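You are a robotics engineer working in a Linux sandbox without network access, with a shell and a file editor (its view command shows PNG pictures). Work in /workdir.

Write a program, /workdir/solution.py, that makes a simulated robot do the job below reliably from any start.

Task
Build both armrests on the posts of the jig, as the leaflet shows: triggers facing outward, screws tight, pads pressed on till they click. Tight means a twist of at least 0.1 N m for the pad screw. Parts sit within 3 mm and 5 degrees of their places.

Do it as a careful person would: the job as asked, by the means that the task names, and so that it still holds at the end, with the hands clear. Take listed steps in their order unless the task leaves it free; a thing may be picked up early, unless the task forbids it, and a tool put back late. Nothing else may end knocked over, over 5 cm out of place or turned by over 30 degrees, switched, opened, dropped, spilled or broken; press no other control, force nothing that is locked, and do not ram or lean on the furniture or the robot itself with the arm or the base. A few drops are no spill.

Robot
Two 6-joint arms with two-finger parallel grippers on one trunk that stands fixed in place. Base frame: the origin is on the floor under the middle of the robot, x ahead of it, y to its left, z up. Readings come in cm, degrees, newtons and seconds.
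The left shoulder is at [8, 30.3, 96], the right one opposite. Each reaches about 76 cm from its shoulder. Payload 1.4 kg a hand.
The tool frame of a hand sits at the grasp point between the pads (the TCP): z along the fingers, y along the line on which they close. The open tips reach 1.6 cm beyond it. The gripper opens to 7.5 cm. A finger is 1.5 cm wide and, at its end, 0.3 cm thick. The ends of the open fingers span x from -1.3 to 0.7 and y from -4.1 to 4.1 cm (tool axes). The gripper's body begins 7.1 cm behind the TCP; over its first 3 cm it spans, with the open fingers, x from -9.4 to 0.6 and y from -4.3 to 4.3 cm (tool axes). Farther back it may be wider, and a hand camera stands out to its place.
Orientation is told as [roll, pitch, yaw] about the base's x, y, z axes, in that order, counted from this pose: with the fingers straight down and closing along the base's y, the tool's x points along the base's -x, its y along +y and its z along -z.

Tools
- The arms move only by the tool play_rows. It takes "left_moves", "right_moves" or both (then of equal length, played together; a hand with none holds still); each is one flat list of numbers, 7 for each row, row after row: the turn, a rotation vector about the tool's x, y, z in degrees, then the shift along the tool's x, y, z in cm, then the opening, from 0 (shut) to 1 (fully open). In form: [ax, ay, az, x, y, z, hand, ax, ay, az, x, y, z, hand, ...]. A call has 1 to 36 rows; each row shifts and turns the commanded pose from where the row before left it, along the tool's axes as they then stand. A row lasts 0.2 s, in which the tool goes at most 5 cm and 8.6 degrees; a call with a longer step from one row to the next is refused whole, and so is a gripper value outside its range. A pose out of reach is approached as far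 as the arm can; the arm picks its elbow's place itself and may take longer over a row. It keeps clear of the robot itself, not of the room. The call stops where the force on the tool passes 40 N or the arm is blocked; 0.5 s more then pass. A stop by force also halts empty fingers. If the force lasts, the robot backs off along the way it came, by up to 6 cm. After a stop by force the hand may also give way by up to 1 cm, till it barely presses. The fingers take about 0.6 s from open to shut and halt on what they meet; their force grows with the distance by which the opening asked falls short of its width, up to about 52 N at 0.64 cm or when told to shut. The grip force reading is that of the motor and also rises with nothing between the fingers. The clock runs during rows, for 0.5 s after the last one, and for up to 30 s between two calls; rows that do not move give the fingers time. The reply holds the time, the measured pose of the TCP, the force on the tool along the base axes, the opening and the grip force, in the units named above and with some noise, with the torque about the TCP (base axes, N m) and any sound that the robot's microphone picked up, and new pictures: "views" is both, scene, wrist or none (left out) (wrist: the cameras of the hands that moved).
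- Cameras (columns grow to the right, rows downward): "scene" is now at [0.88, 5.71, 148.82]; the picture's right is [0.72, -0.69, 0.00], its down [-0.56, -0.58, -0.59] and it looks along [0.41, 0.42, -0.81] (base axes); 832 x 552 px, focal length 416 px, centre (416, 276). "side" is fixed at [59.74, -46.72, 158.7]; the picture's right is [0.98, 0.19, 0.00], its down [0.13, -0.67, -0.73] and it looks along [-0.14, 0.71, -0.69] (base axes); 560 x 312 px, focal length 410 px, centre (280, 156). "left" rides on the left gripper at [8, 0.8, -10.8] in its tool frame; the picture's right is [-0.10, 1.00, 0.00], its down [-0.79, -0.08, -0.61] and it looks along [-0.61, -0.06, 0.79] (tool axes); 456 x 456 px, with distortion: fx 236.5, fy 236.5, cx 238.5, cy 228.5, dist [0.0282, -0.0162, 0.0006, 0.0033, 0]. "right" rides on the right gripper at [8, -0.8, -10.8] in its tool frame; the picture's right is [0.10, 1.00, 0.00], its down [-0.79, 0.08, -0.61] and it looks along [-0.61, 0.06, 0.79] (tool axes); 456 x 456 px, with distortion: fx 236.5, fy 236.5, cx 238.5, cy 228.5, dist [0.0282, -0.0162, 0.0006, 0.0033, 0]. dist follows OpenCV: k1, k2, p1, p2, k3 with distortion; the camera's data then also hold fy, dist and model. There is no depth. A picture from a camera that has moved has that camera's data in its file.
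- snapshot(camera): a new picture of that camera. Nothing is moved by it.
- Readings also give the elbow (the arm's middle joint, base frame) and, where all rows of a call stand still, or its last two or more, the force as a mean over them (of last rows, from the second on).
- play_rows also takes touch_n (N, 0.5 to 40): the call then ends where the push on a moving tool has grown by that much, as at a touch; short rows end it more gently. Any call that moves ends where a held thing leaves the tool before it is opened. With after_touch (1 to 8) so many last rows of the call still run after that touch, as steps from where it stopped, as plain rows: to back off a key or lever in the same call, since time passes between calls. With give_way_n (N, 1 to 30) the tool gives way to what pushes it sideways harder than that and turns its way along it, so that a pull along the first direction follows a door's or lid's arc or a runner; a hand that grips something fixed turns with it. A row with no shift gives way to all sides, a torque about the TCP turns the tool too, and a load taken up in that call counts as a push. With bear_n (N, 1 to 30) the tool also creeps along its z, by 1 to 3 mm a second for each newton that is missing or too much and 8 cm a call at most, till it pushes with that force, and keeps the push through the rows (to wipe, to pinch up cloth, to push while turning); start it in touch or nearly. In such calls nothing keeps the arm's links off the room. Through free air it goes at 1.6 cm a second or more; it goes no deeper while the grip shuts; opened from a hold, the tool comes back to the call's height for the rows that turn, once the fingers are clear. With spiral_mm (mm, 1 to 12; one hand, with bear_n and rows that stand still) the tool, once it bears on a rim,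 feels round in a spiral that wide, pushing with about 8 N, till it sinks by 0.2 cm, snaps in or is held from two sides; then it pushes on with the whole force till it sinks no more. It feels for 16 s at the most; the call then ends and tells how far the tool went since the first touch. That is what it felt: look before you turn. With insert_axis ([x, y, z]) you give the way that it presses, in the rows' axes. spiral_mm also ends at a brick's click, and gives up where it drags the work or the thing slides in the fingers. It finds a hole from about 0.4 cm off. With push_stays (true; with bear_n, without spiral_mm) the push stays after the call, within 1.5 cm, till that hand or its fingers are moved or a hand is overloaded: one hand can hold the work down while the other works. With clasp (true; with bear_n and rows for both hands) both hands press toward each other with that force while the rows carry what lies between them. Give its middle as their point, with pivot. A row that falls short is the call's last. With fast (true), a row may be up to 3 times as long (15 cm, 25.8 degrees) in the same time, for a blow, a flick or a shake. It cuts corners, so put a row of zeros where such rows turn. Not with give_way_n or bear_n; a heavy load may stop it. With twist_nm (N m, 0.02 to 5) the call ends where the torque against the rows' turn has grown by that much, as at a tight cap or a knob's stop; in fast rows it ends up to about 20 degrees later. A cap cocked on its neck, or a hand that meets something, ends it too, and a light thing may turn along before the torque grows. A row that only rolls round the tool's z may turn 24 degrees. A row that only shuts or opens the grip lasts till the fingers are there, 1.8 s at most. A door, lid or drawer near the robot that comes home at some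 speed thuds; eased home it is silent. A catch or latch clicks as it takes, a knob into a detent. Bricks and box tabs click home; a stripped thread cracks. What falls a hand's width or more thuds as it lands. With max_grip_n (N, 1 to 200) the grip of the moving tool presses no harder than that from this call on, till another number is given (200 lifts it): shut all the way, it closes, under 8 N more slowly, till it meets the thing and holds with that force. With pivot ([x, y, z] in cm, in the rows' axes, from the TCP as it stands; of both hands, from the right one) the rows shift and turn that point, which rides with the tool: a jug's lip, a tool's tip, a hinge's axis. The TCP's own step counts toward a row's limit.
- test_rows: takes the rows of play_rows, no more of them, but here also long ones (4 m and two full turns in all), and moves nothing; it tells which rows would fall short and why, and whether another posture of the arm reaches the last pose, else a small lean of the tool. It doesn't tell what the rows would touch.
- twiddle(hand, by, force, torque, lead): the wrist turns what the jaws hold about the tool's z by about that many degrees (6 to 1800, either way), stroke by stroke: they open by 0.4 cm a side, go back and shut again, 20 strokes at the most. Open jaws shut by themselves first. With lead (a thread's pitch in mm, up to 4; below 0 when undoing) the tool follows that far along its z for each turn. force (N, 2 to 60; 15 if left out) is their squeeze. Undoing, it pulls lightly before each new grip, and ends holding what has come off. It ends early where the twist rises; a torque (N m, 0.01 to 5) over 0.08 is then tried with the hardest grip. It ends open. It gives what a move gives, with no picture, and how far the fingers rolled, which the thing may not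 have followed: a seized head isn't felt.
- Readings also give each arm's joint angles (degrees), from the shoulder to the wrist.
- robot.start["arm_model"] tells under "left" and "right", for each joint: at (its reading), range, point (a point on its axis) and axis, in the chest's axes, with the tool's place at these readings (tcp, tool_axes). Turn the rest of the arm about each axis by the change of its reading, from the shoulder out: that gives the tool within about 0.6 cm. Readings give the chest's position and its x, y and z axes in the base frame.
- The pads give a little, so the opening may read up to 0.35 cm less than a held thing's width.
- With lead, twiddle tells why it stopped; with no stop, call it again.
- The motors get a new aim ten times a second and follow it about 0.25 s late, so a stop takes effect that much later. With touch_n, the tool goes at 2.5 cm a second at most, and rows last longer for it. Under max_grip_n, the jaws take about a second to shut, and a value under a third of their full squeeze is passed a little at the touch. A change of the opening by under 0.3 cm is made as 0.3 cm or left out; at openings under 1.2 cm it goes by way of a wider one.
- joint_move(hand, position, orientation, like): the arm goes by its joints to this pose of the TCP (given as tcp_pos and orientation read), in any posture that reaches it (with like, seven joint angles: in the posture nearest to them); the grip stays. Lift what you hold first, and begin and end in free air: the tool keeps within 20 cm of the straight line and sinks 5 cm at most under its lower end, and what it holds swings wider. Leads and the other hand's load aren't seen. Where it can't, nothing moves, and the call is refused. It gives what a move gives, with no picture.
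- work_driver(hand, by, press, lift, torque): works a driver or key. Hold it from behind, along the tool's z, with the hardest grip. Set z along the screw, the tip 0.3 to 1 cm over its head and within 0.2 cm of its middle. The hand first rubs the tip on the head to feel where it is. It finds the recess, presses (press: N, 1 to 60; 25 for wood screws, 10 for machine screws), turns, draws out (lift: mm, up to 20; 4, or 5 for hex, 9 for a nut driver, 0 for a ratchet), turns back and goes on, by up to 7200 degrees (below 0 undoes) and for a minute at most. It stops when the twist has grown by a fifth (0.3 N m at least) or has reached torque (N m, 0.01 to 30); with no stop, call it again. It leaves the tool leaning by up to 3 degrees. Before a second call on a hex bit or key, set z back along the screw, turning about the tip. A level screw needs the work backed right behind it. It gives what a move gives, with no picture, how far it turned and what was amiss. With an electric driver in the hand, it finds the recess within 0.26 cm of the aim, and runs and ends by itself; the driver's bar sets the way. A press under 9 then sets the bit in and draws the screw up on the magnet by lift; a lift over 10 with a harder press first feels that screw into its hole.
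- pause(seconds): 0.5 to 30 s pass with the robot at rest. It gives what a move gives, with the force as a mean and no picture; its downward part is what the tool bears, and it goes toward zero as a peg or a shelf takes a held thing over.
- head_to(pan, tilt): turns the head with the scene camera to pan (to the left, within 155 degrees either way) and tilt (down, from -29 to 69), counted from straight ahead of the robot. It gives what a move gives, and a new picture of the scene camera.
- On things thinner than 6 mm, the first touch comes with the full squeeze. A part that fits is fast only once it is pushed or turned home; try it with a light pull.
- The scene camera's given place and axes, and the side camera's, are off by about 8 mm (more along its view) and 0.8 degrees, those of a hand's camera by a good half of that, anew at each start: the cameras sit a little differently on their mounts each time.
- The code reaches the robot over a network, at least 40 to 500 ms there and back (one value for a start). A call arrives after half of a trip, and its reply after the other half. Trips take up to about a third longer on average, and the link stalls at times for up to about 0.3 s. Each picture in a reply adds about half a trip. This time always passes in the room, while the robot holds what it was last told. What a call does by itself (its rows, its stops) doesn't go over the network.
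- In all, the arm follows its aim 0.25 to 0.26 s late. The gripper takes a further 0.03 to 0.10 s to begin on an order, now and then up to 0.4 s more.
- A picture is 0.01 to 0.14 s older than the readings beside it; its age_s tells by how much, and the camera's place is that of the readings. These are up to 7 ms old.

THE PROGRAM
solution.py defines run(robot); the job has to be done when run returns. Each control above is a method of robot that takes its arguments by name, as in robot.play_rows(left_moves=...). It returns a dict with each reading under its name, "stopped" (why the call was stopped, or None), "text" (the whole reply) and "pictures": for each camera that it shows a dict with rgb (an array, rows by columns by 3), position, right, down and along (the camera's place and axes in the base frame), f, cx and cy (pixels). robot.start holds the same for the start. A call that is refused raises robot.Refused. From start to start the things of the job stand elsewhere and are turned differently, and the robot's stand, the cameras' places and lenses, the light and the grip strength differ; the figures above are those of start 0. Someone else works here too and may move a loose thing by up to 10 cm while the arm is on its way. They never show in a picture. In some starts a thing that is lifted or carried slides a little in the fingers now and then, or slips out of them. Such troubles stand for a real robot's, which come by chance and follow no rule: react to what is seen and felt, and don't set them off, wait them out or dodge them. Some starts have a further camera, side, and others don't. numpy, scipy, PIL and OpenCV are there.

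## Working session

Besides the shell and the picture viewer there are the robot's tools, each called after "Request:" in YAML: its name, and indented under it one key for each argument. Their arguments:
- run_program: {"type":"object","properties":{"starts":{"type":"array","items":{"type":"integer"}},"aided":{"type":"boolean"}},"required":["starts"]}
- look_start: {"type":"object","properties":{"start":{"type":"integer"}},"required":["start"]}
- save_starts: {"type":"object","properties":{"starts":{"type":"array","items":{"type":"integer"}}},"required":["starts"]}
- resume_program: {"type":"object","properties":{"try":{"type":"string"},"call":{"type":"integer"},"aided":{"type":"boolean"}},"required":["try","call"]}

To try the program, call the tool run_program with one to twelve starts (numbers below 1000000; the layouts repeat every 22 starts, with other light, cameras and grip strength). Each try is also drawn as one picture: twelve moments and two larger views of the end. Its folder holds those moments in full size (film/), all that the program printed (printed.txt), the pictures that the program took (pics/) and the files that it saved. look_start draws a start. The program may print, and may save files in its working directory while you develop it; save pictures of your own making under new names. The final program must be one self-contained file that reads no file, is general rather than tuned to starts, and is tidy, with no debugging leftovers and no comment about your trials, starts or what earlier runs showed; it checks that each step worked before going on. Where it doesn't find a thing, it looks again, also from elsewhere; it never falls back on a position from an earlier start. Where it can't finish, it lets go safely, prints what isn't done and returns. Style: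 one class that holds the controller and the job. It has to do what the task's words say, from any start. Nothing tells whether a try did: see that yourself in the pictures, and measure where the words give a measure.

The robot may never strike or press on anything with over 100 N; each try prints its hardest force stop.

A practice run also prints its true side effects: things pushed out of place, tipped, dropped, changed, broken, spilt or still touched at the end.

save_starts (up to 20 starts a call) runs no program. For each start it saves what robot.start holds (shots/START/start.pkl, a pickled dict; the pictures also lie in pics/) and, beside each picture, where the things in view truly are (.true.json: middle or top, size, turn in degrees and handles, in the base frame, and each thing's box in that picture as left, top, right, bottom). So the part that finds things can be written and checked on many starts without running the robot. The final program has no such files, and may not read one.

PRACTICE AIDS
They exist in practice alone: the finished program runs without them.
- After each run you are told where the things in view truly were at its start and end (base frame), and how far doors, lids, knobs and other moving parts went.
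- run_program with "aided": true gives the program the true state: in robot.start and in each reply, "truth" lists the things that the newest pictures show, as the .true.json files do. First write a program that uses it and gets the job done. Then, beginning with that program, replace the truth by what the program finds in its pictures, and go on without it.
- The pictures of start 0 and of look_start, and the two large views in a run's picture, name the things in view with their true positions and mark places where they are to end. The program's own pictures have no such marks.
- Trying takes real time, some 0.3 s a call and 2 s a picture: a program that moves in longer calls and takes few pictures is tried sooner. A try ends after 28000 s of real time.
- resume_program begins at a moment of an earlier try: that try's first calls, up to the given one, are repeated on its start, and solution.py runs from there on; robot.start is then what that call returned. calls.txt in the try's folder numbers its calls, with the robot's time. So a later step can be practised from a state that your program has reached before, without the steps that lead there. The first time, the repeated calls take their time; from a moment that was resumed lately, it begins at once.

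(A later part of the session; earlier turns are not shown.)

```bash
cd /workdir && cat src/a_geo.py src/b1_shapes.py
```

```text
import itertools
from functools import partial

import cv2
import numpy as np
from scipy.ndimage import median_filter
from scipy.optimize import least_squares
from scipy.spatial import ConvexHull
from scipy.spatial.transform import Rotation


class Record:
    """Named values; two records are equal only if they are the same one."""

    def __init__(self, **values):
        vars(self).update(values)


# ---------------------------------------------------------------- poses (cm, degrees, 4 x 4 matrices)

X, Y, Z = range(3)
TABLE = 74.0


def rot(axis, degrees):
    a = np.radians(np.asarray(degrees, float))
    pose = np.zeros(a.shape + (4, 4)) + np.eye(4)
    i, j = (axis + 1) % 3, (axis + 2) % 3
    pose[..., i, i] = pose[..., j, j] = np.cos(a)
    pose[..., j, i], pose[..., i, j] = np.sin(a), -np.sin(a)
    return pose


def shift(x=0.0, y=0.0, z=0.0):
    p = np.stack(np.broadcast_arrays(x, y, z), -1)
    pose = np.zeros(p.shape[:-1] + (4, 4)) + np.eye(4)
    pose[..., :3, 3] = p
    return pose


def flat(x, y, yaw, z=TABLE):
    return shift(x, y, z) @ rot(Z, yaw)


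def inv(pose):
    return np.linalg.inv(pose)


def apply(pose, points):
    points = np.asarray(points, float)
    if points.ndim == 1:
        return pose[..., :3, :3] @ points + pose[..., :3, 3]
    return points @ np.swapaxes(pose[..., :3, :3], -1, -2) + pose[..., None, :3, 3]


def from_step(step):
    """The pose of six numbers: a shift and a rotation vector."""
    pose = shift(*step[:3])
    pose[:3, :3] = cv2.Rodrigues(np.radians(step[3:]))[0]
    return pose


def to_step(pose):
    return np.concatenate([pose[..., :3, 3], Rotation.from_matrix(pose[..., :3, :3]).as_rotvec(degrees=True)], -1)


def yaw_of(pose):
    return np.degrees(np.arctan2(pose[..., 1, 0], pose[..., 0, 0]))


def norm(v):
    return np.linalg.norm(v, axis=-1)


def first(entry):
    return entry[0]


def unit(v):
    return v / (norm(v)[..., None] + 1e-12)


# ---------------------------------------------------------------- the arms

SIDES = {'left': 1, 'right': -1}
LIMITS = np.array([[-140, 165], [-85, 115], [16, 172], [-85, 85], [5, 175], [-115, 115]], float)
FINGERS_DOWN = np.diag([-1.0, 1.0, -1.0, 1.0])
FULL_OPENING = 7.5
STIFFNESS = np.radians([80, 80, 80, 10, 10, 10])
SWEEP = np.array([0.8, 0.8, 0.6, 0.3, 0.25, 0.15])
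PARKED = np.array([-115, 12, 72, 62, 90, 0.0])
BACKLASH = np.array([0.14, 0.02, 0, 0, 0.01, 0.05])
SHOULDER_SAG = np.array([0, 0, -0.15, 0, -0.55, 0])
VIEW_NOISE = [0.06, 0.06, 0.06, 0.14, 0.14, 0.14]
# Place of the jig, then for each arm: joint offsets, shoulder pose, camera mount, backlash of the first joint.
CALIBRATION_DOUBT = np.r_[2, 2, 1, np.tile([1.5, 0.5, 0.7, 2.7, 1.7, 2, 0.2, 0.2, 0.3, 0.4, 0.4, 0.05,
                                            0.06, 0.04, 0.04, 0.1, 0.18, 0.1, 0.07], 2)]
HAND_DOUBT = [0.12, 0.12, 0.12, 0.25, 0.25, 0.25]
GRIP_DOUBT = [0.15, 0.06, 0.15, 2.5, 3, 2.5]
AXIAL_GRIP_DOUBT = [0.12, 0.06, 0.07, 2, 2.5, 2]
SEAT_DOUBT = [0.05, 0.05, 0.05, 0.4, 0.4, 0.4]
NUDGES = np.vstack([np.zeros(6), 0.01 * np.eye(6)])
FRICTION_PLAY = np.array([0.22, 0.1, 0.28, 0.35, 0.3, 0.3])
FRICTION_BY_REACH = np.array([0, 0.016, 0, 0, 0, 0])
WRIST = np.arange(6) > 2
TREMOR = [1.0, 0.9, 0.8, 0.65, 0.5, 0.4, 0, 0]


def link_poses(arm, q):
    """Poses of upper arm, forearm, wrist and tool for joint angles q (..., 6)."""
    side, q = arm.side, np.moveaxis(np.asarray(q, float), -1, 0)
    upper = arm.base @ rot(Z, -side * q[0]) @ shift(x=2) @ rot(Y, q[1])
    fore = upper @ shift(z=26.4) @ rot(Y, q[2])
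    wrist = fore @ shift(-6, 0, 24.5) @ rot(Y, q[3])
    tool = wrist @ shift(z=7.4) @ rot(X, side * (90 - q[4])) @ rot(Z, -side * q[5]) @ shift(4.4, 0, 16.63)
    return upper, fore, wrist, tool


def forward(arm, q):
    return link_poses(arm, q)[3]


def inverse(arm, tool):
    """Joint angles for tool poses (..., 4, 4); nan where the arm is too short."""
    side, tool = arm.side, inv(arm.base) @ tool
    wrist = apply(tool, [-4.4, 0, -16.63])
    heading = np.degrees(np.arctan2(wrist[..., 1], wrist[..., 0]))
    local = rot(Z, -heading) @ tool
    pitch = np.degrees(np.arctan2(local[..., 0, 2], local[..., 2, 2])) % 360
    lean = -np.degrees(np.arcsin(np.clip(local[..., 1, 2], -1, 1)))
    roll = yaw_of(rot(X, -lean) @ rot(Y, -pitch) @ local)
    out = np.hypot(wrist[..., 0], wrist[..., 1]) - 2 - 7.4 * np.sin(np.radians(pitch))
    up = wrist[..., 2] - 7.4 * np.cos(np.radians(pitch))
    upper, fore = 26.4, np.hypot(6, 24.5)
    cosine = (out ** 2 + up ** 2 - upper ** 2 - fore ** 2) / (2 * upper * fore)
    bend = np.arccos(np.where(abs(cosine) <= 1, cosine, np.nan))
    shoulder = np.degrees(np.arctan2(out, up) - np.arctan2(fore * np.sin(bend), upper + fore * np.cos(bend)))
    elbow = np.degrees(bend + np.arctan2(6, 24.5))
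    return np.stack([-side * heading, shoulder, elbow, pitch - shoulder - elbow, 90 - side * lean, -side * roll], -1)


def joint_torques(arm, q, point, force):
    """Torques (N m) at the joints from a force at a point of the tool."""
    spots = apply(forward(arm, q + NUDGES), point)
    return (spots[1:] - spots[0]) @ force / np.radians(1)


def joint_room(q):
    """Degrees left to the nearest joint limit or to the straight elbow; negative if out of reach."""
    room = np.minimum(q - LIMITS[:, 0], LIMITS[:, 1] - q) - [0, 0, 8, 0, 0, 0]
    return np.nan_to_num(room.min(-1), nan=-99)


def beads(a, b, count, radius):
    return np.c_[np.linspace(a, b, count), np.full(count, radius)]


def finger_beads():
    """Points on one shut finger; its thickness grows along y."""
    levels = np.r_[1.55, 1.1, np.arange(0.8, -1.4, -0.3), -1.8, -3.3, -4.5, -5.1, -6.6]
    known = [-5.1, -4.5, -3.3, -1.8, -0.9, 0, 1.55]
    backs = np.interp(levels, known, [-9.4, -7, -5, -3.3, -2.5, -1.75, -0.45])
    thick = np.interp(levels, known, [2.2, 2.0, 1.55, 1.1, 0.8, 0.55, 0.3])
    return np.vstack([beads([0.65, y, z], [back, y, z], int(2 + (0.65 - back) / 2.2), np.clip(-0.15 * (z + 1.5), 0, 0.7))
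                      for z, back, t in zip(levels, backs, thick) for y in (0, t)])


FINGER = finger_beads()
GRIPPER = np.vstack([beads([x, -3.4, -7.9], [x, 3.4, -7.9], 4, 1.1) for x in (-0.3, -3, -5.8, -8.6)] + [
    beads([-4.4, 0, -11], [-4.4, 0, -17.5], 3, 3.4), beads([-8.4, -1, -10], [-8.4, 1, -10], 2, 1.5),
    beads([0, 0, -12.1], [6, 0, -12.1], 4, 1.0), beads([8.7, -0.6, -12], [8.7, 0.6, -12], 2, 1.9)])
PALM = GRIPPER + [0, 0, 0, 0.8]
ARM = [beads([0, 0, 8], [0, 0, 26.4], 4, 4.8), beads([-5, 0, 4], [-6, 0, 24.5], 5, 4.6),
       np.vstack([beads([0, 0, 4], [0, 0, 7.4], 2, 4.5), beads([-4.5, 0, 7.4], [-7.4, 0, 7.4], 2, 4.2), [-3, 0, 3, 4]])]
TRUNK = [shift(4, 0, -60)] * 2, np.array([[20.7, 38, 41], [20.7, 45, 28.5]])


def hand_beads(opening):
    finger = FINGER + [0, opening / 2, 0, 0]
    return np.vstack([finger, finger * [1, -1, 1, 1], PALM])


def bulk(opening=FULL_OPENING):
    """Spheres on the gripper's body, and the corners of its fingers."""
    corners = ((0.7, opening / 2 + 0.35, 1.6), (0.7, opening / 2 + 2.25, -5.1), (-9.4, opening / 2 + 2.25, -5.1))
    return np.vstack([GRIPPER] + [beads([x, -y, z], [x, y, z], 2, 0) for x, y, z in corners])


def place_beads(pose, spheres):
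    centres = apply(pose, spheres[:, :3])
    return np.concatenate([centres, np.broadcast_to(spheres[:, 3:], centres.shape[:-1] + (1,))], -1)


def altitude(tool):
    """How high the lowest part of a hand is over the table."""
    spheres = place_beads(tool, bulk())
    return (spheres[..., 2] - spheres[..., 3]).min(-1) - TABLE


def box_gap(spheres, frames, halves):
    """Least gap between spheres (..., n, 4) and boxes, given by inverse poses and half sizes."""
    gap = np.full(spheres.shape[:-2], 99.0)
    low, high = spheres.reshape(-1, 4).min(0), spheres.reshape(-1, 4).max(0)
    for frame, half in zip(frames, halves):
        centre = -frame[:3, 3] @ frame[:3, :3]
        reach = half @ abs(frame[:3, :3]) + high[3] + 4
        if (centre + reach > low[:3]).all() and (centre - reach < high[:3]).all():
            d = abs(spheres[..., :3] @ frame[:3, :3].T + frame[:3, 3]) - half
            gap = np.minimum(gap, (norm(np.maximum(d, 0)) + np.minimum(d.max(-1), 0) - spheres[..., 3]).min(-1))
    return gap


def pinch(x, y, low, heading, tilt):
    """A tool pose with a level closing line, the fingertips over (x, y) and their lowest corner at low."""
    pose = rot(Z, heading) @ rot(Y, -tilt) @ FINGERS_DOWN
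    middle = apply(pose, [0.1, 0, 1.1])
    lowest = apply(pose, [[0.65, 0, 1.55], [-0.45, 0, 1.55]])[:, 2].min()
    return shift(x - middle[0], y - middle[1], low - lowest) @ pose


# ---------------------------------------------------------------- what the arms must keep clear of

# Boxes (x0, x1, y0, y1, z0, z1) in the frame of each kind of thing.
BOXES = {
    'jig': [(-6, 6, -12.5, 12.5, 0, 1.5), (-4, 4, -1.2, 1.2, 0, 2.7), (-2.2, 2.2, -7.9, 7.9, 0, 2),
            (-1.8, 1.8, 6.1, 7.9, 0, 9.5), (-1.8, 1.8, -7.9, -6.1, 0, 9.5), (-14, -11, -8, 8, 0, 1.55)],
    'column': [(-1.6, 1.6, -2.5, 2.5, 0, 6), (-1.9, 1.9, -4.8, 4.8, 6, 8.4)],
    'trigger': [(-2.45, 2.45, -1.2, 1.2, 0, 1.55)],
    'spring': [(-0.55, 0.55, -0.55, 0.55, 0, 1.9)],
    'plate': [(-2, 2, -7, 7, 0, 0.2), (-2, -1.75, -7, 7, 0, 1.1), (1.75, 2, -7, 7, 0, 1.1)],
    'screw': [(-0.5, 0.5, -0.5, 0.5, 0, 0.4), (-0.27, 0.27, -0.27, 0.27, -1.4, 0)],
    'pad': [(-2.8, 2.8, -10, 10, 0, 2.8)],
    'driver': [(-2.1, 2.1, -2.1, 2.1, 11.4, 22), (-3, 1.4, -1.4, 1.4, 8.6, 11.4), (-0.3, 0.3, -0.3, 0.3, 0, 8.6)],
    'holder': [(-3.3, 3.7, -13.7, 5.2, 0, 7.1), (-1.7, 1.7, -10.2, -6.8, 7.1, 19.8)],
    'block': [(-1, 1, -1, 1, -1, 1)],
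}


# In the frame of the jig: where parts may lie; the wall, the next bench, and the strip and the slats of the next job.
WORKING_AREA = np.array([[-48, -50], [22, 56]])
SURROUNDINGS = [(27, 40, -100, 100, 0, 60), (-60, 40, 58, 100, 0, 24), (-14, 11, -47.4, -44.6, 0, 0.9), (-14.5, 14.5, -100, -49, 0, 2.9)]
STEPS = ['column', 'trigger', 'spring', 'plate', 'screw', 'pad']
FINGERTIPS, FINGER_ENDS = [0.1, 0, 1.1], [0.1, 0, 1.5]
PAD_HEIGHT = 2.72
SEARCH = [(0, 0)] * 4 + [(r * np.cos(a), r * np.sin(a)) for r, a in zip(0.04 * np.sqrt(np.arange(3, 13)), 2.4 * np.arange(10))]
# Long parts turn when they are pushed: half their width and length, the radius of their corners, and heights at which to push.
FOOTPRINTS = {'pad': (2.8, 10, 2.2, (1.0, 2.0)), 'plate': (2, 7, 0.3, (0.4,))}
DRIVER_STOWED = shift(z=0.6)


def box_beads(boxes, spacing=1.2):
    points = []
    for box in np.reshape(boxes, (-1, 3, 2)):
        axes = [np.linspace(a, b, int(2 + (b - a) / spacing)) for a, b in box]
        grid = np.array(list(itertools.product(*axes)))
        points.append(grid[((grid == box[:, 0]) | (grid == box[:, 1])).sum(1) >= 2])
    points = np.vstack(points)
    return np.c_[points, np.zeros(len(points))]


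def top_of(thing):
    """A point just over the middle of a part."""
    return np.r_[apply(thing.pose, PARTS[thing.kind].middle)[:2], place_beads(thing.pose, box_beads(BOXES[thing.kind]))[:, 2].max() + 0.1]


class Trouble(Exception):
    """A step did not work."""


SCREW_LYING = shift(z=0.48) @ rot(Y, 78)

# The ways in which a part can lie on the table, the usual one first, and the turn after which it looks the same.
RESTS = {
    'column': [(np.eye(4), 180)],
    'trigger': [(np.eye(4), 180)],
    'spring': [(np.eye(4), 1)],
    'plate': [(np.eye(4), 180)],
    'screw': [(shift(x=0.4) @ SCREW_LYING, 360), (shift(z=0.44) @ rot(Y, 180), 1)],
    'pad': [(np.eye(4), 180)],
}

# The ways in which a part can lie once it has fallen over.
FALLEN = {
    'column': [(shift(-4.5, 0, 1.5) @ rot(Y, 86.3), 360), (shift(0, 4.6, 2.22) @ rot(X, 68.2), 360), (shift(z=8.4) @ rot(Y, 180), 180)],
    'spring': [(shift(-0.9, 0, 0.59) @ rot(Y, 90), 180)],
}


def has_fallen(thing):
    return thing.kind in FALLEN and thing.pose[2, 2] < 0.7


def righted(thing):
    """The poses over a spot in which to let go of a fallen part, so that it is a step nearer to standing."""
    if thing.kind == 'spring':
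        return [shift(z=0.15) @ rot(Y, lean) for lean in (-14, 14)]
    return [FALLEN['column'][0][0] if thing.pose[2, 2] < -0.5 else np.eye(4)]


def facts(count, middle, marks, entry, mouth=None, stand=0, aim=0.05, turn=1.2, rubs=(), play=0.3,
          weight=0, squeeze=30, distance=19, steep=0.3):
    """What is known of a kind of part.

    marks: the points that must come to their places, the leading one first
    entry, mouth, stand: heights over its seat at which it can first touch, meets its hole, and comes to rest
    aim, turn: how truly it has to be held there (cm, degrees)
    rubs: the radii within which it is rubbed about if it misses its hole
    play: how far beside its place it may be seen once it is let go
    weight, squeeze: in newtons
    distance: from how far a hand's camera sees it best
    steep: the sine of the angle from above at which its seat should be watched"""
    mouth = mouth or entry
    return Record(**locals())


PARTS = {
    'column': facts(2, [0, 0, 5], [[0, 0, 0], [0, 0, 3]], 6.0, aim=0.07, weight=0.8, squeeze=200, distance=25),
    'trigger': facts(2, [0, 0, 0.7], [[-1.35, 0, 0], [-2.4, 0, 0], [0.5, 0, 0]], 1.62, aim=0.045, turn=0.8),
    'spring': facts(2, [0, 0, 0.9], [[0, 0, 0], [0, 0, 0.5]], 1.03, turn=5, rubs=(0.25, 0.35), squeeze=20),
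    'plate': facts(2, [0, 0, 0.3], [[0, 0, 0.2], [0, 3.6, 0.2], [0, -3.6, 0.2]], 0.77, turn=0.5, weight=0.6, squeeze=40, distance=22),
    'screw': facts(4, [0, 0, -0.4], [[0, 0, -1.4], [0, 0, -0.8]], 1.4, 1.17, 0.68, turn=5, rubs=(0.33, 0.4, 0.5), play=0.5, distance=18, steep=0.65),
    'pad': facts(2, [0, 0, 1.3], [[0, 0, 0], [0, 7, 0], [0, -7, 0]], 1.1, aim=0.04, turn=0.3, play=0.55, weight=1.0, squeeze=40, distance=28),
    'driver': facts(1, [0, 0, 15], [[0, 0, 0], [0, 0, 4]], 6.5, 6.1, aim=0.1, turn=3, weight=4.0, squeeze=200, distance=26),
    'bit': facts(0, [0, 0, 15], [[0, 0, 0], [0, 0, 4]], 0.93, stand=0.62, aim=0.06, turn=5, steep=0.5),
    'holder': facts(0, [0, 0, 7], [[0, 0, 7]], 0),
}

# Height of each part's seat over the foot of the column (of a column: over the table), and the turns in which it fits there.
SEATS = {'column': (3.5, [0]), 'trigger': (6.85, [0]), 'spring': (7.35, range(0, 360, 30)), 'plate': (8.4, [0, 180]),
         'screw': (8.6, range(0, 360, 10)), 'bit': (8.79, range(0, 360, 10)), 'pad': (0, [0, 180])}


def holes(post):
    """The places of the far and the near screw along the top of a post's column."""
    return -3.6 * post.side, 3.6 * post.side


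def grasp(pose, width, cost=0.0, release=0.0, twists=(), approach=None):
    """A tool pose in the frame of a part.

    width: what the fingers meet
    release: how far over its seat they let go of the part
    twists: turns about the upright, in degrees, with which the fingers may also close; the part then turns into line
    approach: the tool's pose at the pick, if the part is to be let go in another"""
    approach, opening, squeeze = pose if approach is None else approach, width + 0.9, None
    return Record(**locals())


def screw_grasp(heading, tilt):
    head = apply(SCREW_LYING, [0, 0, 0.16])[0]
    return inv(SCREW_LYING) @ pinch(head + 0.1 * np.cos(np.radians(heading)) * np.sin(np.radians(tilt)), 0, 0.06, heading, tilt)


TILTS, STEEP_TILTS, ACROSS, ALL_ROUND = np.arange(-32, 51, 4.0), np.arange(-30, 66, 5.0), (90, -90), range(-180, 180, 15)

# Grasps with which a part can be put into its seat.
GRASPS = {
    'column': [grasp(pinch(0, y, 6.3, h, t), 3.8, 0.2 * (y * h > 0)) for y in (-2, 2) for h in ACROSS for t in TILTS],
    'trigger': [grasp(pinch(0, 0, 0.6, h, t), 4.9, release=1.15) for h in ACROSS for t in TILTS],
    'spring': [grasp(pinch(0, 0, 1.1, h, t), 1.2, release=0.4) for h in ALL_ROUND[::2] for t in TILTS[::2]],
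    'plate': [grasp(pinch(0, y, 0.2, h, t), 4.0, 0.3 * abs(y)) for y in (-2, 0, 2) for h in ACROSS for t in TILTS],
    'screw': [grasp(screw_grasp(h, t), 0.95, release=0.78) for h in (0, 180) for t in np.arange(-48, 43, 3.0)],
    'pad': [grasp(pinch(0, y, 0.8, h, t), 5.4, 0.3 * abs(y)) for y in (-3, 0, 3) for h in ACROSS for t in TILTS],
    'driver': [grasp(pinch(0, 0, 11.7, 0, t), 4.2) for t in np.arange(56, 89, 2.0)],
}

# Grasps that only bring a part from an awkward place or pose to a better one on the table.
ROUGH_GRASPS = {
    'column': [grasp(pinch(0, y, 6.3, h, t), 3.8, 0.1 * abs(y), twists=(0, -15, 15, -30, 30, -40, 40))
               for y in (-3.3, -2, 2, 3.3) for h in ACROSS for t in STEEP_TILTS],
    'trigger': [grasp(pinch(x, 0, 0.3, h, t), width, twists=(0, -15, 15, -30, 30))
                for x, h, width in ((-1.35, 0, 2.4), (-1.35, 180, 2.4), (0, 90, 4.9), (0, -90, 4.9)) for t in STEEP_TILTS],
    'spring': [grasp(pinch(0, 0, 0.7, 0, t), 1.2, twists=ALL_ROUND) for t in STEEP_TILTS],
    'plate': [grasp(pinch(0, y, 0.15, h, t), 4.0, 0.08 * abs(y), twists=(0, -15, 15, -25, 25, -35, 35))
              for y in (-6, -3, 0, 3, 6) for h in ACROSS for t in STEEP_TILTS],
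    'screw': [grasp(inv(RESTS['screw'][0][0]) @ pinch(0.25, 0, 0.06, 0, t), 0.95, twists=ALL_ROUND) for t in STEEP_TILTS]
             + [grasp(inv(RESTS['screw'][0][0]) @ pinch(0, 0, 0.6, 0, t - 62), 0.5, twists=ALL_ROUND,
                      approach=inv(RESTS['screw'][1][0]) @ pinch(0, 0, 0.95, 0, t)) for t in (38, 46, 54)],
    'pad': [grasp(pinch(0, y, 0.5, h, t), 5.4, 0.08 * abs(y), twists=(0, -12, 12, -22, 22))
            for y in (-7, -5, -2.5, 0, 2.5, 5, 7) for h in ACROSS for t in STEEP_TILTS],
}


def side_grasps(heights, depth, width, tilts):
    """Grasps that reach so deep beyond a part's upright axis."""
    return [grasp(shift(z=z) @ rot(Z, h) @ rot(Y, -t) @ FINGERS_DOWN @ shift(-0.1, 0, depth - 1.5), width)
            for z in heights for h in (0, 180) for t in tilts]


# Grasps for turning a fallen part back onto its feet.
TURNING_GRASPS = {
    'column': side_grasps([2], 0.4, 4.78, range(-260, -39, 5)) + side_grasps([3], 0.4, 4.78, range(-56, -43, 3)) + ROUGH_GRASPS['column'],
    'spring': side_grasps([0.9, 1.2], 0.05, 1.2, range(-180, 180, 4)),
}


def twisted_grasps(thing):
    """The rough grasps of a thing as it lies, each with all its twists."""
    for rough in ROUGH_GRASPS[thing.kind]:
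        tool = thing.pose @ rough.approach
        tips = apply(tool, FINGERTIPS)
        if abs(tool[2, 1]) < 0.1 and tool[2, 2] < -0.3:
            for twist in rough.twists:
                angle, option = np.radians(abs(twist)), Record(**vars(rough))
                option.approach = inv(thing.pose) @ shift(*tips) @ rot(Z, twist) @ shift(*-tips) @ tool
                if thing.kind in SHINY:
                    span, cost = rough.width + 0.9 * (thing.kind == 'screw') * np.sin(angle), 0.3 * np.sin(angle)
                else:
                    span, cost = min(rough.width / np.cos(angle) + 1.6 * np.tan(angle), FULL_OPENING - 0.9), 1.4 * angle
                if thing.kind == 'screw' and thing.pose[2, 2] > 0 and np.sin(angle) > 0.75:
                    # Pinched from end to end, a screw would shoot away: the fingers take the rim of its head.
                    option.pose = option.approach = inv(thing.pose) @ shift(z=0.44) @ thing.pose @ option.approach
                    option.squeeze, cost = 10, 0.7
                option.opening, option.cost = round(span + 0.9, 1), rough.cost + cost
                yield option
```

```bash
cd /workdir && cat src/e_plan.py
```

```text
    # ------------------------------------------------------------ choosing grasps

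    def grasp_costs(self, arm, thing, tools, openings, rise):
        """The cost of each tool pose at a thing, to be reached from rise above; infinite where it is impossible."""
        low, high = inverse(arm, tools), inverse(arm, shift(z=rise) @ tools)
        room = np.minimum(joint_room(low), joint_room(high))
        costs = np.full(room.shape, np.inf)
        gaps = partial(self.clearance, arm, ignore=[thing], table=False, load=False, partner=False, sweep=rise)
        for opening in np.unique(openings):
            chosen = np.argwhere((room > 0) & (np.asarray(openings) == opening))
            for k in range(0, len(chosen), 150):
                at = tuple(chosen[k:k + 150].T)
                gap = gaps(low[at], opening)
                bare, tight = gap.copy(), abs(gap + 0.18) <= 0.3
                if tight.any():
                    bare[tight] = gaps(low[at][tight], opening, spare=0.6)
                tips = apply(tools[at], FINGER[:, :3])[..., 2].min(-1) - TABLE
                tilt = np.degrees(np.arccos(-tools[at][:, 2, 2]))
                cost = (0.08 * np.maximum(12 - room[at], 0) + 1.5 * np.maximum(0.9 - gap, 0) + 8 * np.maximum(0.12 - gap, 0)
                        + 0.04 * np.maximum(62 - high[at][:, 2], 0) + 0.02 * np.maximum(tilt - 25, 0) + 0.003 * abs(low[at][:, 5]))
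                costs[at] = np.where((bare > 0.12) & (tips > 0.03), cost, np.inf)
        return costs

    def pick_costs(self, thing, grasps):
        """The cost of taking a thing from where it lies, for each arm (rows) and grasp (columns)."""
        tools = thing.pose @ np.array([grasp.approach for grasp in grasps])
        level = np.where(abs(tools[:, 2, 1]) < 0.2, [grasp.cost for grasp in grasps], np.inf)
        return np.array([level + self.grasp_costs(arm, thing, tools, [grasp.opening for grasp in grasps], 3.5) for arm in self.arms.values()])

    def put_costs(self, arm, thing, poses, grasps, rise, release=False):
        """The cost of holding a thing at each pose (rows) with each grasp (columns)."""
        tools = shift(z=[release * grasp.release for grasp in grasps]) @ (np.array(poses)[:, None] @ [grasp.pose for grasp in grasps])
        return self.grasp_costs(arm, thing, tools, [grasp.width + 0.9 for grasp in grasps], rise)

    def best_pose(self, arm, poses, rise):
        """The index of the pose to which the arm best brings what it holds."""
        costs = self.put_costs(arm, arm.held, poses, [grasp(inv(arm.grip), arm.width)], rise)[:, 0]
        if not np.isfinite(costs.min()):
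            raise Trouble('the %s cannot be brought to a place' % arm.held.kind)
        return costs.argmin()

    def staging_poses(self, thing, rest=None):
        """Poses on free parts of the table where a thing can be put down to be gripped anew."""
        rest = RESTS[thing.kind][0][0] if rest is None else rest
        yaws = np.arange(0, 360, 15 if thing.kind == 'screw' else 30)
        spheres, boxes = box_beads(BOXES[thing.kind]), self.obstacles([thing])
        spots = []
        for x, y in itertools.product(np.arange(-32, -4, 4), np.arange(-28, 29, 4)):
            spot = apply(self.jig.pose, [x, y, 0])
            poses = flat(spot[0], spot[1], yaws) @ rest
            gaps = box_gap(place_beads(poses, spheres), *boxes)
            if spot[0] > 26 and (x < -16 or abs(y) > 20) and gaps.max() > 2.5:
                spots.append((min(gaps.mean(), 6), spot, poses[gaps > 2.5]))
        chosen = []
        for _, spot, poses in sorted(spots, key=first, reverse=True):
            if all(norm(spot - taken) > 7 for taken, _ in chosen):
                chosen.append((spot, poses))
        if not chosen:
            raise Trouble('there is no room to put a %s down' % thing.kind)
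        return np.concatenate([poses for _, poses in chosen])

    def choose_move(self, thing, seats, direct=True):
        """The first carry of the cheapest way to one of the seats, or for a fallen part onto its feet.

        Returns the arm, the grasp, and the seat or a pose on the table; None if no grasp serves."""
        grasps, arms, rest = GRASPS[thing.kind], list(self.arms.values()), None
        targets, rise = [seat.host.pose @ seat.offset for seat in seats], PARTS[thing.kind].entry + 1.5
        if has_fallen(thing):
            grasps = [grasp for grasp in TURNING_GRASPS[thing.kind] if abs(thing.pose[2] @ grasp.pose[:, 1]) < 0.2]
            targets, rise = [pose for rest in righted(thing) for pose in self.staging_poses(thing, rest)], 3.5
            rest, seats, direct = shift(*-top_of(thing)[:2], -TABLE) @ thing.pose, [], True
        pairs = list(itertools.product(arms, grasps))

        def table(poses, *rise):
            return np.hstack([self.put_costs(arm, thing, poses, grasps, *rise) for arm in arms])

        picks, puts = self.pick_costs(thing, grasps).ravel(), 2 * table(targets, rise, True)
        picks += self.random.uniform(0, min(0.6 * self.setbacks, 2), len(picks))
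        options = picks + puts + (0 if direct else np.inf)
        if not options.min() < puts.min() + 3:
            stages = self.staging_poses(thing, rest)
            staged = table(stages, 3.5)
            again = staged + [grasp.cost for _, grasp in pairs]
            onward = (again + puts.min(0)).min(1)
            onward = np.minimum(onward, 3 + (again + (staged + onward[:, None]).min(0)).min(1))
            if picks.min() > 1.2 and not has_fallen(thing):
                rough = list(twisted_grasps(thing))
                costs = self.pick_costs(thing, rough)
                best = [np.unravel_index(k, costs.shape) for k in np.argsort(costs.ravel())[:12]]
                pairs += [(arms[a], rough[g]) for a, g in best]
                picks = np.r_[picks, [costs[at] + 0.5 for at in best]]
                staged = np.hstack([staged] + [self.put_costs(arms[a], thing, stages, [rough[g]], 3.5) for a, g in best])
                options = np.pad(options, ((0, 0), (0, len(best))), constant_values=np.inf)
            options = np.vstack([options, picks + staged + onward[:, None] + 3])
            targets += list(stages)
        if not np.isfinite(options.min()):
            return None
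        row, column = np.unravel_index(options.argmin(), options.shape)
        return Record(arm=pairs[column][0], grasp=pairs[column][1], target=targets[row],
                      seat=seats[row] if row < len(seats) else None, cost=options.min())

    def ease_of_pick(self, thing):
        """The cost of the best grasp that gets a part off the table."""
        return self.pick_costs(thing, TURNING_GRASPS[thing.kind] if has_fallen(thing) else list(twisted_grasps(thing))).min()

    def choose_stroke(self, thing):
        """How to rake a part that no grasp gets at into the open: arm, first tool pose, way and downward force."""
        pose, middle, boxes, strokes = thing.pose, top_of(thing), self.obstacles([thing]), []
        spheres = place_beads(pose, box_beads(BOXES[thing.kind]))
        for heading, length in itertools.product(yaw_of(self.jig.pose) + np.arange(0, 360, 15), (4, 7, 10, 13)):
            along = rot(Z, heading)[:3, 0]
            ways = np.outer(np.linspace(0, length, 14), along)
            if thing.kind in HOOKS:
                side, places, height, force = HOOKS[thing.kind]
                across = along @ pose[:3, 0]
                spots = [apply(pose, [-np.sign(across) * side, y, height]) for y in places if abs(across) > 0.75]
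            else:
                back = ((middle - spheres[spheres[:, 2] < TABLE + 1.5, :3]) @ along).max() + 0.9
                spots, force = [np.r_[(middle - back * along)[:2], TABLE + 0.4]], 0
            for spot in spots:
                # Drawn by one end, a long part trails behind the fingers.
                trails = (2 * ((spot - middle) @ pose[:3, 1]) * pose[:3, 1] + ways) @ [1, 1j, 0]
                turns = np.angle(trails / trails[0], deg=True) if thing.kind in HOOKS else np.zeros(len(ways))
                moves = shift(*(spot + ways).T) @ rot(Z, turns) @ shift(*-spot)
                gaps = box_gap(place_beads(moves, spheres), *boxes)
                if gaps.min() > min(gaps[0], 0.5) - 0.1 and np.hypot(spot[0] - 6, abs(spot[1]) - 30) < 77:
                    thing.pose = moves[-1] @ pose
                    cost = self.ease_of_pick(thing) + 0.15 * length + self.random.uniform(0, 0.3 * thing.tries)
                    strokes.append((cost, spot, ways[-1] + 0.5 * along, force))
                    thing.pose = pose
        found = []
        for cost, spot, way, force in sorted(strokes, key=first)[:80]:
            if np.isfinite(cost) and len(found) < 12:
                for arm in self.arms.values():
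                    gap, tool = self.poke(arm, thing, spot, way, force)
                    if gap > 0.03:
                        found.append((cost - 5 * gap + force * tool[2, 2], arm, tool, way, force))
        if not found:
            raise Trouble('no hand gets at the %s' % thing.kind)
        return min(found, key=first)[1:]

    def poke(self, arm, thing, spot, way, pressing):
        """The pose in which the shut fingertips come down on a spot and go along a way with the most room; returns the room too."""
        outward = np.degrees(np.arctan2(spot[1] - 30 * arm.side, spot[0] - 6))
        lowest, highest = np.array([[outward - 70, 0, -130, -0.35], [outward + 70, 80, 130, 0.35]])
        guesses = self.random.uniform(lowest, highest, (6000, 4))
        for spread in (0.06, 0.04, 0.03, 0.02, 0.01, 0.01):
            heading, tilt, roll, aside = guesses.T
            tools = rot(Z, heading) @ rot(Y, -tilt) @ FINGERS_DOWN @ rot(Z, roll) @ shift(*np.negative(FINGER_ENDS))
            spots = spot + np.outer(aside, np.cross(unit(way), [0, 0, 1]))
            spots[:, 2] -= apply(tools, list(itertools.product((0.65, -0.45), (0.3, -0.3), [1.55])))[..., 2].min(-1)
            tools = shift(*spots.T) @ tools
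            q = inverse(arm, shift(*np.array([[0, 0, 3], [0, 0, 0], way / 2, way, way + [0, 0, 3]]).T) @ tools[:, None])
            room = joint_room(q).min(1)
            chosen = np.nonzero(room > 0)[0][:300]
            if not len(chosen):
                return 0, None
            gaps = partial(self.clearance, arm, opening=0, partner=False, spare=0.4)
            gap = np.min([gaps(q[chosen, k], ignore=[thing] * bool(pressing or k > 1)) for k in range(5)], 0)
            steepness = -(0.03 if pressing else 0.002) * tilt[chosen]
            merits = np.minimum(gap, 0.4) + 0.01 * np.minimum(room[chosen], 10) + steepness - 0.1 * abs(aside[chosen])
            best = guesses[chosen[np.argsort(-merits)[:10]]]
            guesses = np.vstack([best, *self.random.normal(best, spread * (highest - lowest), (15, *best.shape))]).clip(lowest, highest)
        return min(gap[merits.argmax()], 0.4), tools[chosen[merits.argmax()]]
```

```bash
cd /workdir && cat src/f_job.py | head -290
```

```text
    # ------------------------------------------------------------ handling parts

    def find(self, kind):
        """A loose part of this kind, and the close view in which it has just been seen."""
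        for _ in range(6):
            if not any(thing.sure for thing in self.loose(kind)):
                self.survey()
                self.locate(kind, 1)
            known = [thing for thing in self.loose(kind) if thing.sure]
            if not known:
                break
            view, thing = self.look_at(min(known, key=lambda thing: thing.tries))
            if thing:
                return view, thing
        raise Trouble('no %s was found' % kind)

    def pick(self, arm, thing, grasp):
        kind = thing.kind
        self.park(self.other(arm))
        above = inverse(arm, shift(z=3.5) @ thing.pose @ grasp.approach)
        arm.opening = next((opening for opening in (7.5, 6, 4.5, 3) if opening > grasp.opening
                            and self.clearance(arm, above, opening) > 1), grasp.opening)
        view = self.go_and_look(arm, above)
        others = [t for t in self.things if t is not thing]
        options, least = [], (0.5 if kind in SHINY else 0.65) - 0.15 * has_fallen(thing)
        for pose in [thing.pose] + [pose for _, pose in detect(view, kind, others, thing.pose[:3, 3], 1.5, int(kind in SHINY), RESTS[kind])]:
            part = resting(kind, shift(*(pose - thing.pose)[:2, 3]) @ thing.pose, 0.5, 3)
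            view.hand.step = np.zeros(6)
            seen, share = fit([(view, part)], others + [part], (4, 3, 2, 2), 5)[0]
            options.append((share if seen > 5 else least, world(part), view.hand.step))
        share, pose, view.hand.step = max(options, key=first)
        self.note('pre-grasp', np.array([o[0] for o in options]), pose[:3,3]-thing.pose[:3,3], view.hand.step, pictures=[(view, [body(kind, pose)])])
        if share < least:
            self.forget(thing)
            raise Trouble('the %s is no longer where it was' % kind)
        thing.pose = pose
        self.trust(arm, view.hand)
        goal = thing.pose @ grasp.approach
        self.jaws(arm, grasp.opening)
        self.line(arm, shift(z=0.6) @ goal)
        self.settle(arm, goal, FINGERTIPS, -0.12, 0.12, 0.08)
        miss = to_step(inv(self.tool(arm)) @ goal)
        self.jaws(arm, 0, grasp.squeeze or PARTS[kind].squeeze)
        arm.held, arm.grip, arm.grip_width = thing, from_step(miss * [1, 0, 1, 0, 1, 0]) @ inv(grasp.pose), grasp.width
        arm.first_grip = arm.grip
        self.note('gripped', miss, arm.width, self.reply[arm.name + '_grasp_force'])
        self.line(arm, shift(z=3.5) @ goal, learn=0)
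        if grasp.twists:
            arm.grip_width = max(arm.width, 0.7 if kind == 'screw' else grasp.width - 0.25)
        self.check_grip(arm)

    def check_grip(self, arm):
        if arm.width < 0.25:
            self.lose(arm)
        if abs(arm.width - arm.grip_width + 0.1) > 0.4:
            raise Trouble('the %s is not in the fingers as it should be' % arm.held.kind)

    def release(self, arm, way):
        """Open the fingers a little and draw the hand back."""
        room, arm.held = 0.5 if arm.held.kind == 'screw' else 0.9, None
        self.jaws(arm, arm.width + room)
        self.line(arm, shift(*way) @ self.tool(arm), learn=0, hold=2)

    def put_down(self, arm, pose):
        goal = pose @ inv(arm.grip)
        goal = shift(z=max(0, TABLE + 0.06 - apply(goal, FINGER[:, :3])[:, 2].min())) @ goal
        self.travel(arm, shift(z=3) @ goal)
        self.line(arm, shift(z=0.4) @ goal)
        self.settle(arm, goal, FINGERTIPS, 0.1, 0.5, 0.2)
        height = apply(self.tool(arm), FINGERTIPS)[2] - apply(goal, FINGERTIPS)[2]
        self.probe(arm, FINGERTIPS, height + 0.1, height - 0.2)
        arm.held.pose, arm.held.distance = pose, np.inf
        overhung = arm.held.kind == 'column' and pose[2, 2] > 0.7 and goal[2, 3] < TABLE + 6
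        self.release(arm, -4.5 * unit(goal[:3, 2] * [1, 1, 0]) + [0, 0, 0.5] if overhung else [0, 0, 3.5])

    def rake(self, thing):
        """Push or drag a part into the open with shut fingers."""
        arm, tool, way, force = self.choose_stroke(thing)
        self.note('RAKE', thing.kind, arm.name, apply(tool, FINGER_ENDS), way, force, inverse(arm, tool))
        push = (FINGER_ENDS, [0, 0, -force])
        self.park(self.other(arm))
        self.jaws(arm, 0, 20)
        self.travel(arm, shift(z=3) @ tool)
        self.line(arm, shift(z=0.6) @ tool)
        self.settle(arm, shift(z=0.4 * bool(force)) @ tool, FINGER_ENDS, -0.1, 0.1, 0.12, 5)
        self.line(arm, tool, learn=0, push=push)
        self.line(arm, shift(*way) @ tool, step=0.4, learn=0, push=push)
        self.note('raked', apply(self.tool(arm), FINGER_ENDS))
        self.line(arm, shift(*way + [0, 0, 3]) @ tool, learn=0)
        thing.pose, thing.distance = shift(*way / 2) @ thing.pose, np.inf
        self.look_at(thing)

    def set_aside(self, arm):
        """Put what the hand holds back on the table: level if it can be, or else with the hand turned as it was at the pick."""
        stages, spheres = self.staging_poses(arm.held), box_beads(BOXES[arm.held.kind])
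        slid = to_step(arm.grip @ inv(arm.first_grip)) * [1, 0, 1, 0, 1, 0]
        arm.grip = from_step(slid * (arm.held.kind not in SHINY)) @ arm.first_grip
        if not np.isfinite(self.put_costs(arm, arm.held, stages, [grasp(inv(arm.grip), arm.width)], 3.2).min()):
            now, then = (place_beads(stages[0] @ inv(arm.first_grip) @ grip, spheres)[:, 2].min() for grip in (arm.grip, arm.first_grip))
            stages, arm.grip = shift(z=max(then - now, 0)) @ stages, arm.first_grip
        self.put_down(arm, stages[self.best_pose(arm, shift(z=0.3) @ stages, 3.2)])

    def tip_out(self, arm, end, away):
        """Tilt the held plate over a free spot, clear of a place, so that what lies in it slides off one end."""
        stages = self.staging_poses(arm.held)
        stages = stages[norm(stages[:, :2, 3] - away[:2]) > 10]
        options, boxes = [], self.obstacles([arm.held])
        for side, low in itertools.product((1, -1), repeat=2):
            corner = shift(2 * side, 7 * low)
            tilts = np.array([shift(z=0.7) @ shift(x=2 * side) @ rot(X, -low * angle) @ rot(Y, side * min(angle, 18)) @ inv(corner)
                              for angle in range(0, 61, 10)])
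            poses = stages[:, None] @ tilts
            costs = self.put_costs(arm, arm.held, poses.reshape(-1, 4, 4), [grasp(inv(arm.grip), arm.width)], 1).reshape(len(stages), -1)
            room = box_gap(np.c_[apply(stages, [0, 3 * low, 0.5]), np.zeros(len(stages))][:, None], *boxes)
            for path, cost in zip(poses, costs.max(1) + (low != end) + 0.2 * np.maximum(9 - room, 0) + self.random.uniform(0, 0.6, len(stages))):
                options.append((cost, path @ inv(arm.grip)))
        for cost, path in sorted(options, key=first)[:40]:
            if np.isfinite(cost) and self.clearance(arm, inverse(arm, path), partner=False).min() > 0.4:
                self.travel(arm, shift(z=2.5) @ path[0])
                self.drive(arm, inverse(arm, path).repeat(2, 0), learn=0)
                self.play(arm, [arm.aim + (-1) ** k * np.array([0, 0, 0, 1.5, 1.5, 4]) for k in range(8)] + [arm.aim], hold=3)
                self.note('tipped', cost, arm.held.pose[:3, 3])
                self.line(arm, shift(z=1) @ path[-1], learn=0)
                return
        raise Trouble('there is no room to tip the plate out')

    def post_observer(self, arm, seat):
        """Bring the other hand's camera to where it best adds to what this hand's camera tells of the held part."""
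        observer, part, marks = self.other(arm), arm.held, np.array(PARTS[arm.held.kind].marks)
        observer.opening = FULL_OPENING
        hands, parts = self.robot_bodies()
        parts = [piece for piece in parts if hands[arm.name] in lineage(piece)]

        def telling(viewer, q):
            camera = body('block', forward(viewer, q) @ viewer.mount)
            blockers = [piece for piece in parts if piece.kind != 'camera' or viewer is observer]
            return information(Record(**{**vars(viewer.lens), 'camera': camera, 'robot_parts': blockers}), part, self.things)

        def doubt(q):
            covariance = np.linalg.inv(own + telling(observer, q))
            levers = np.vstack([np.c_[np.eye(3), np.radians(np.cross(np.eye(3), mark)).T] for mark in marks])
            return np.diag(levers @ covariance @ levers.T) @ np.tile([1, 1, 0.3], len(marks))

        own = telling(arm, self.joints(arm)) + np.diag(np.array([0.3, 0.3, 0.3, 4, 4, 4]) ** -2.0)
        for near, far in ((13, 22), (20, 34)):
            options, rays = self.viewpoints(observer, apply(world(part), marks.mean(0)), near, far, clear=False)
            steep = unit(rays)[:, 2]
            good = (steep > 0.2) & (norm(options - self.joints(observer)) > 25)
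            for height in (seat.part.stand, seat.part.entry + 3.5):
                good &= self.apart(observer, options, inverse(arm, self.over(arm, seat, height))) > 1.5
            merits = [doubt(q) * (1 + 6 * max(seat.part.steep - rise, 0)) for q, rise in zip(options[good][:70], steep[good])]
            for goal in options[good][np.argsort(merits)[:25 * (len(merits) > 3)].astype(int)]:
                if self.route(observer, goal, 0):
                    self.travel(observer, goal)
                    return

    def measure(self, arm):
        """Find from both hands' cameras how the held part sits in the fingers, and where the hands are against the jig."""
        views = self.views(arm, self.other(arm))
        hand, shiny = views[0].hand, arm.held.kind in SHINY
        grip, doubt, pivot = arm.grip, GRIP_DOUBT, shift(*FINGERTIPS)
        if shiny:
            # Coils and threads are hard to make out, so each look starts afresh from how they were at the pick.
            grip = arm.first_grip
            doubt, pivot = AXIAL_GRIP_DOUBT, pivot @ rot(Y, np.degrees(np.arctan2(grip[0, 2], grip[2, 2])))
        fixed = [thing for thing in self.things if not thing.loose and thing.kind in ('jig', 'column', 'trigger', 'plate', 'holder')]
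        fingers = [part for part in views[1].robot_parts if part.kind == 'finger' and part.parent is hand]

        def sight(swing, wide):
            held = loosened(arm.held.kind, pivot @ rot(Y, swing) @ inv(pivot) @ grip, np.multiply(doubt, [wide, 1, wide, 1, wide, 1]), pivot, hand)
            bodies = [thing if thing is self.jig else loosened(thing.kind, thing.usual, SEAT_DOUBT, thing.usual @ shift(*PARTS[thing.kind].middle))
                      for thing in fixed]
            others = bodies + [held] + [thing for thing in self.things if thing not in fixed + [arm.held]]
            for view in views:
                view.hand.step = np.zeros(6)
            fit([(views[1], item) for item in bodies], others, (4, 3), 4)
            carried = [(view, held) for view in views] + [(views[1], finger) for finger in fingers]
            search(carried + [(views[0], item) for item in bodies], others, [hand, held.parent], reach=16 if wide == 1 else 28)
            results = fit(carried + [(view, item) for view in views for item in bodies], others, (3, 3, 2, 2))
            self.note('measured', results[:4], held.parent.step, hand.step, views[1].hand.step, np.array([overall(results[4 + k::len(bodies)]) for k in range(len(bodies))]),
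                      pictures=[(view, bodies + [held] + fingers) for view in views])
            return overall(results[:2]), world(held), list(map(world, bodies)), [view.hand.step for view in views]

        outcomes = [sight(0, 1)]
        for swing in (0, -12, 12, -24, 24, -36, 36):
            if not shiny and max(outcomes, key=first)[0] < 0.7:
                outcomes.append(sight(swing, 3))
        share, pose, poses, steps = max(outcomes, key=first)
        if not shiny and share < 0.5:
            raise Trouble('the %s cannot be made out in the fingers' % arm.held.kind)
        for thing, found in zip(fixed, poses):
            thing.pose = found
        for view, step in zip(views, steps):
            view.hand.step = step
            self.trust(view.arm, view.hand)
        arm.grip, arm.held.pose = inv(world(hand)) @ pose, pose

    def miss(self, arm, seat):
        """Where the leading point of the held part is, counted from its place."""
        mark = PARTS[arm.held.kind].marks[0]
        return apply(inv(seat.host.pose) @ self.tool(arm) @ arm.grip, mark) - apply(seat.offset, mark)

    def over(self, arm, seat, height, aside=(0, 0)):
        """The tool pose that holds the part over its seat."""
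        return seat.host.pose @ shift(*aside, height) @ seat.offset @ inv(arm.grip)

    def tip(self, arm):
        return apply(arm.grip, PARTS[arm.held.kind].marks[0])

    def hover(self, arm, seat, height, aside=(0, 0), highest=0.7, lowest=0.12, looks=4):
        """Bring the held part, by eye, to where a dip of the shoulder lands it at this height over its seat."""
        part = seat.part
        for _ in range(looks):
            self.settle(arm, self.over(arm, seat, height, aside), self.tip(arm), lowest, highest, part.aim, 4, part.turn)
            self.measure(arm)
            self.note('hover', self.miss(arm, seat), to_step(inv(seat.host.pose @ seat.offset) @ arm.held.pose)[3:])
            if self.settle(arm, self.over(arm, seat, height, aside), self.tip(arm), lowest - 0.07, highest + 0.2, 1.25 * part.aim, 0, 1.5 * part.turn):
                return

    def approach(self, arm, seat):
        """Carry the held part to just over its seat, with the other hand's camera looking on."""
        self.travel(arm, self.over(arm, seat, seat.part.entry + 1.5))
        self.check_grip(arm)
        self.post_observer(arm, seat)
        self.measure(arm)
        self.line(arm, self.over(arm, seat, seat.part.entry + 0.7))

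    def feel_about(self, arm, seat):
        """Places round a seat's middle to try in turn; every few tries the onlooking camera moves to a new spot."""
        for count, aside in enumerate(SEARCH):
            if count % 3 == 2:
                self.post_observer(arm, seat)
                self.measure(arm)
            yield aside

    def upper_hole(self, seat):
        """How far the plate's hole lies beside a screw's seat in the column."""
        spots = apply(inv(seat.host.pose) @ seat.post.parts['plate'].pose, PARTS['plate'].marks)
        return min(spots[:, :2] - seat.offset[:2, 3], key=norm)

    def enter(self, arm, seat, release=None):
        """Feel the held part into the mouth of its seat, and on to the height at which it is to be let go, if one is given."""
        part, screw = seat.part, arm.held.kind == 'screw'
        self.approach(arm, seat)
        for aside in self.feel_about(arm, seat):
            # As the wrist yields, a screw's tip skids the way that the fingers point.
            aim = aside + 0.6 * self.upper_hole(seat) - 0.11 * (inv(seat.host.pose) @ self.tool(arm))[:2, 2] if screw else aside
            self.hover(arm, seat, part.mouth, aim, 0.7 + part.entry - part.mouth, 0.12 + part.entry - part.mouth)
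            height = self.miss(arm, seat)[2]
            self.probe(arm, self.tip(arm), height - part.mouth + 0.33, height - part.entry - 0.1)
            self.note('probed', self.miss(arm, seat), np.array(aim, float))
            if self.sink(arm, seat, release):
                return
            for radius in part.rubs:
                self.measure(arm)
                centre = aside + self.upper_hole(seat) if screw and self.miss(arm, seat)[2] > part.entry - 0.12 else aside
                before = self.miss(arm, seat)
                self.scrub(arm, self.tip(arm), apply(self.over(arm, seat, 0, centre), self.tip(arm)), radius)
                self.note('rubbed', before, np.array(centre, float), self.miss(arm, seat))
                if self.sink(arm, seat, release):
                    return
            self.hoist(arm, self.tip(arm), part.entry + 0.45 - self.miss(arm, seat)[2])
        raise Trouble('the %s does not go in' % arm.held.kind)

    def sink(self, arm, seat, release):
        """Whether the held part is in the mouth of its seat and goes on to the height of its release."""
        height = self.miss(arm, seat)[2]
        if height > seat.part.mouth - 0.16:
            return False
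        if release and height > release + 0.1:
            self.probe(arm, self.tip(arm), height - release, 0)
        return not release or self.miss(arm, seat)[2] < min(release + 0.25, seat.part.mouth - 0.22)

    def seat_pad(self, arm, seat):
        """Hook the pad's pocket over one corner of the plate, draw it against the plate's end and side, and level it."""
        def askew(side, end, roll, pitch, across, along, height=0):
            return (seat.host.pose @ seat.offset @ shift(-1.9 * side, 7 * end, 1.1 + height) @ rot(Y, side * roll) @ rot(X, -end * pitch)
                    @ shift(side * (1.9 + across), end * (along - 7)) @ inv(arm.grip))

        self.approach(arm, seat)
        corners = sorted(itertools.product((1, -1), repeat=2), key=lambda signs: -joint_room(inverse(arm, askew(*signs, 6, 2.5, 0, 0, 0.9))))
        for side, end in corners:
            point, axes = self.tip(arm), (seat.host.pose @ seat.offset)[:3, :3] * [side, end, 1]
            self.line(arm, askew(side, end, 6, 2.5, 0.3, 0.3, 0.9))
            self.settle(arm, askew(side, end, 6, 2.5, 0.3, 0.3), point, 0.6, 1.1, 0.08, 4, 0.6)
            for pose, force in (((6, 2.5, 0.3, 0.3), [0, 0, -3]), ((6, 2.5, 0.3, 0), [0, -3, -2.5]), ((6, 0, 0.3, 0), [0, -2.5, -3]),
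                                ((6, 0, 0, 0), [-4, 0, -3]), ((0, 0, 0, 0, -0.5), [-3, 0, -5]), ((0, 0, 0, 0, -0.9), [0, 0, -6])):
                self.lean(arm, askew(side, end, *pose), point, axes @ force)
            self.lean(arm, self.tool(arm), point, [0, 0, -1], 2)
```

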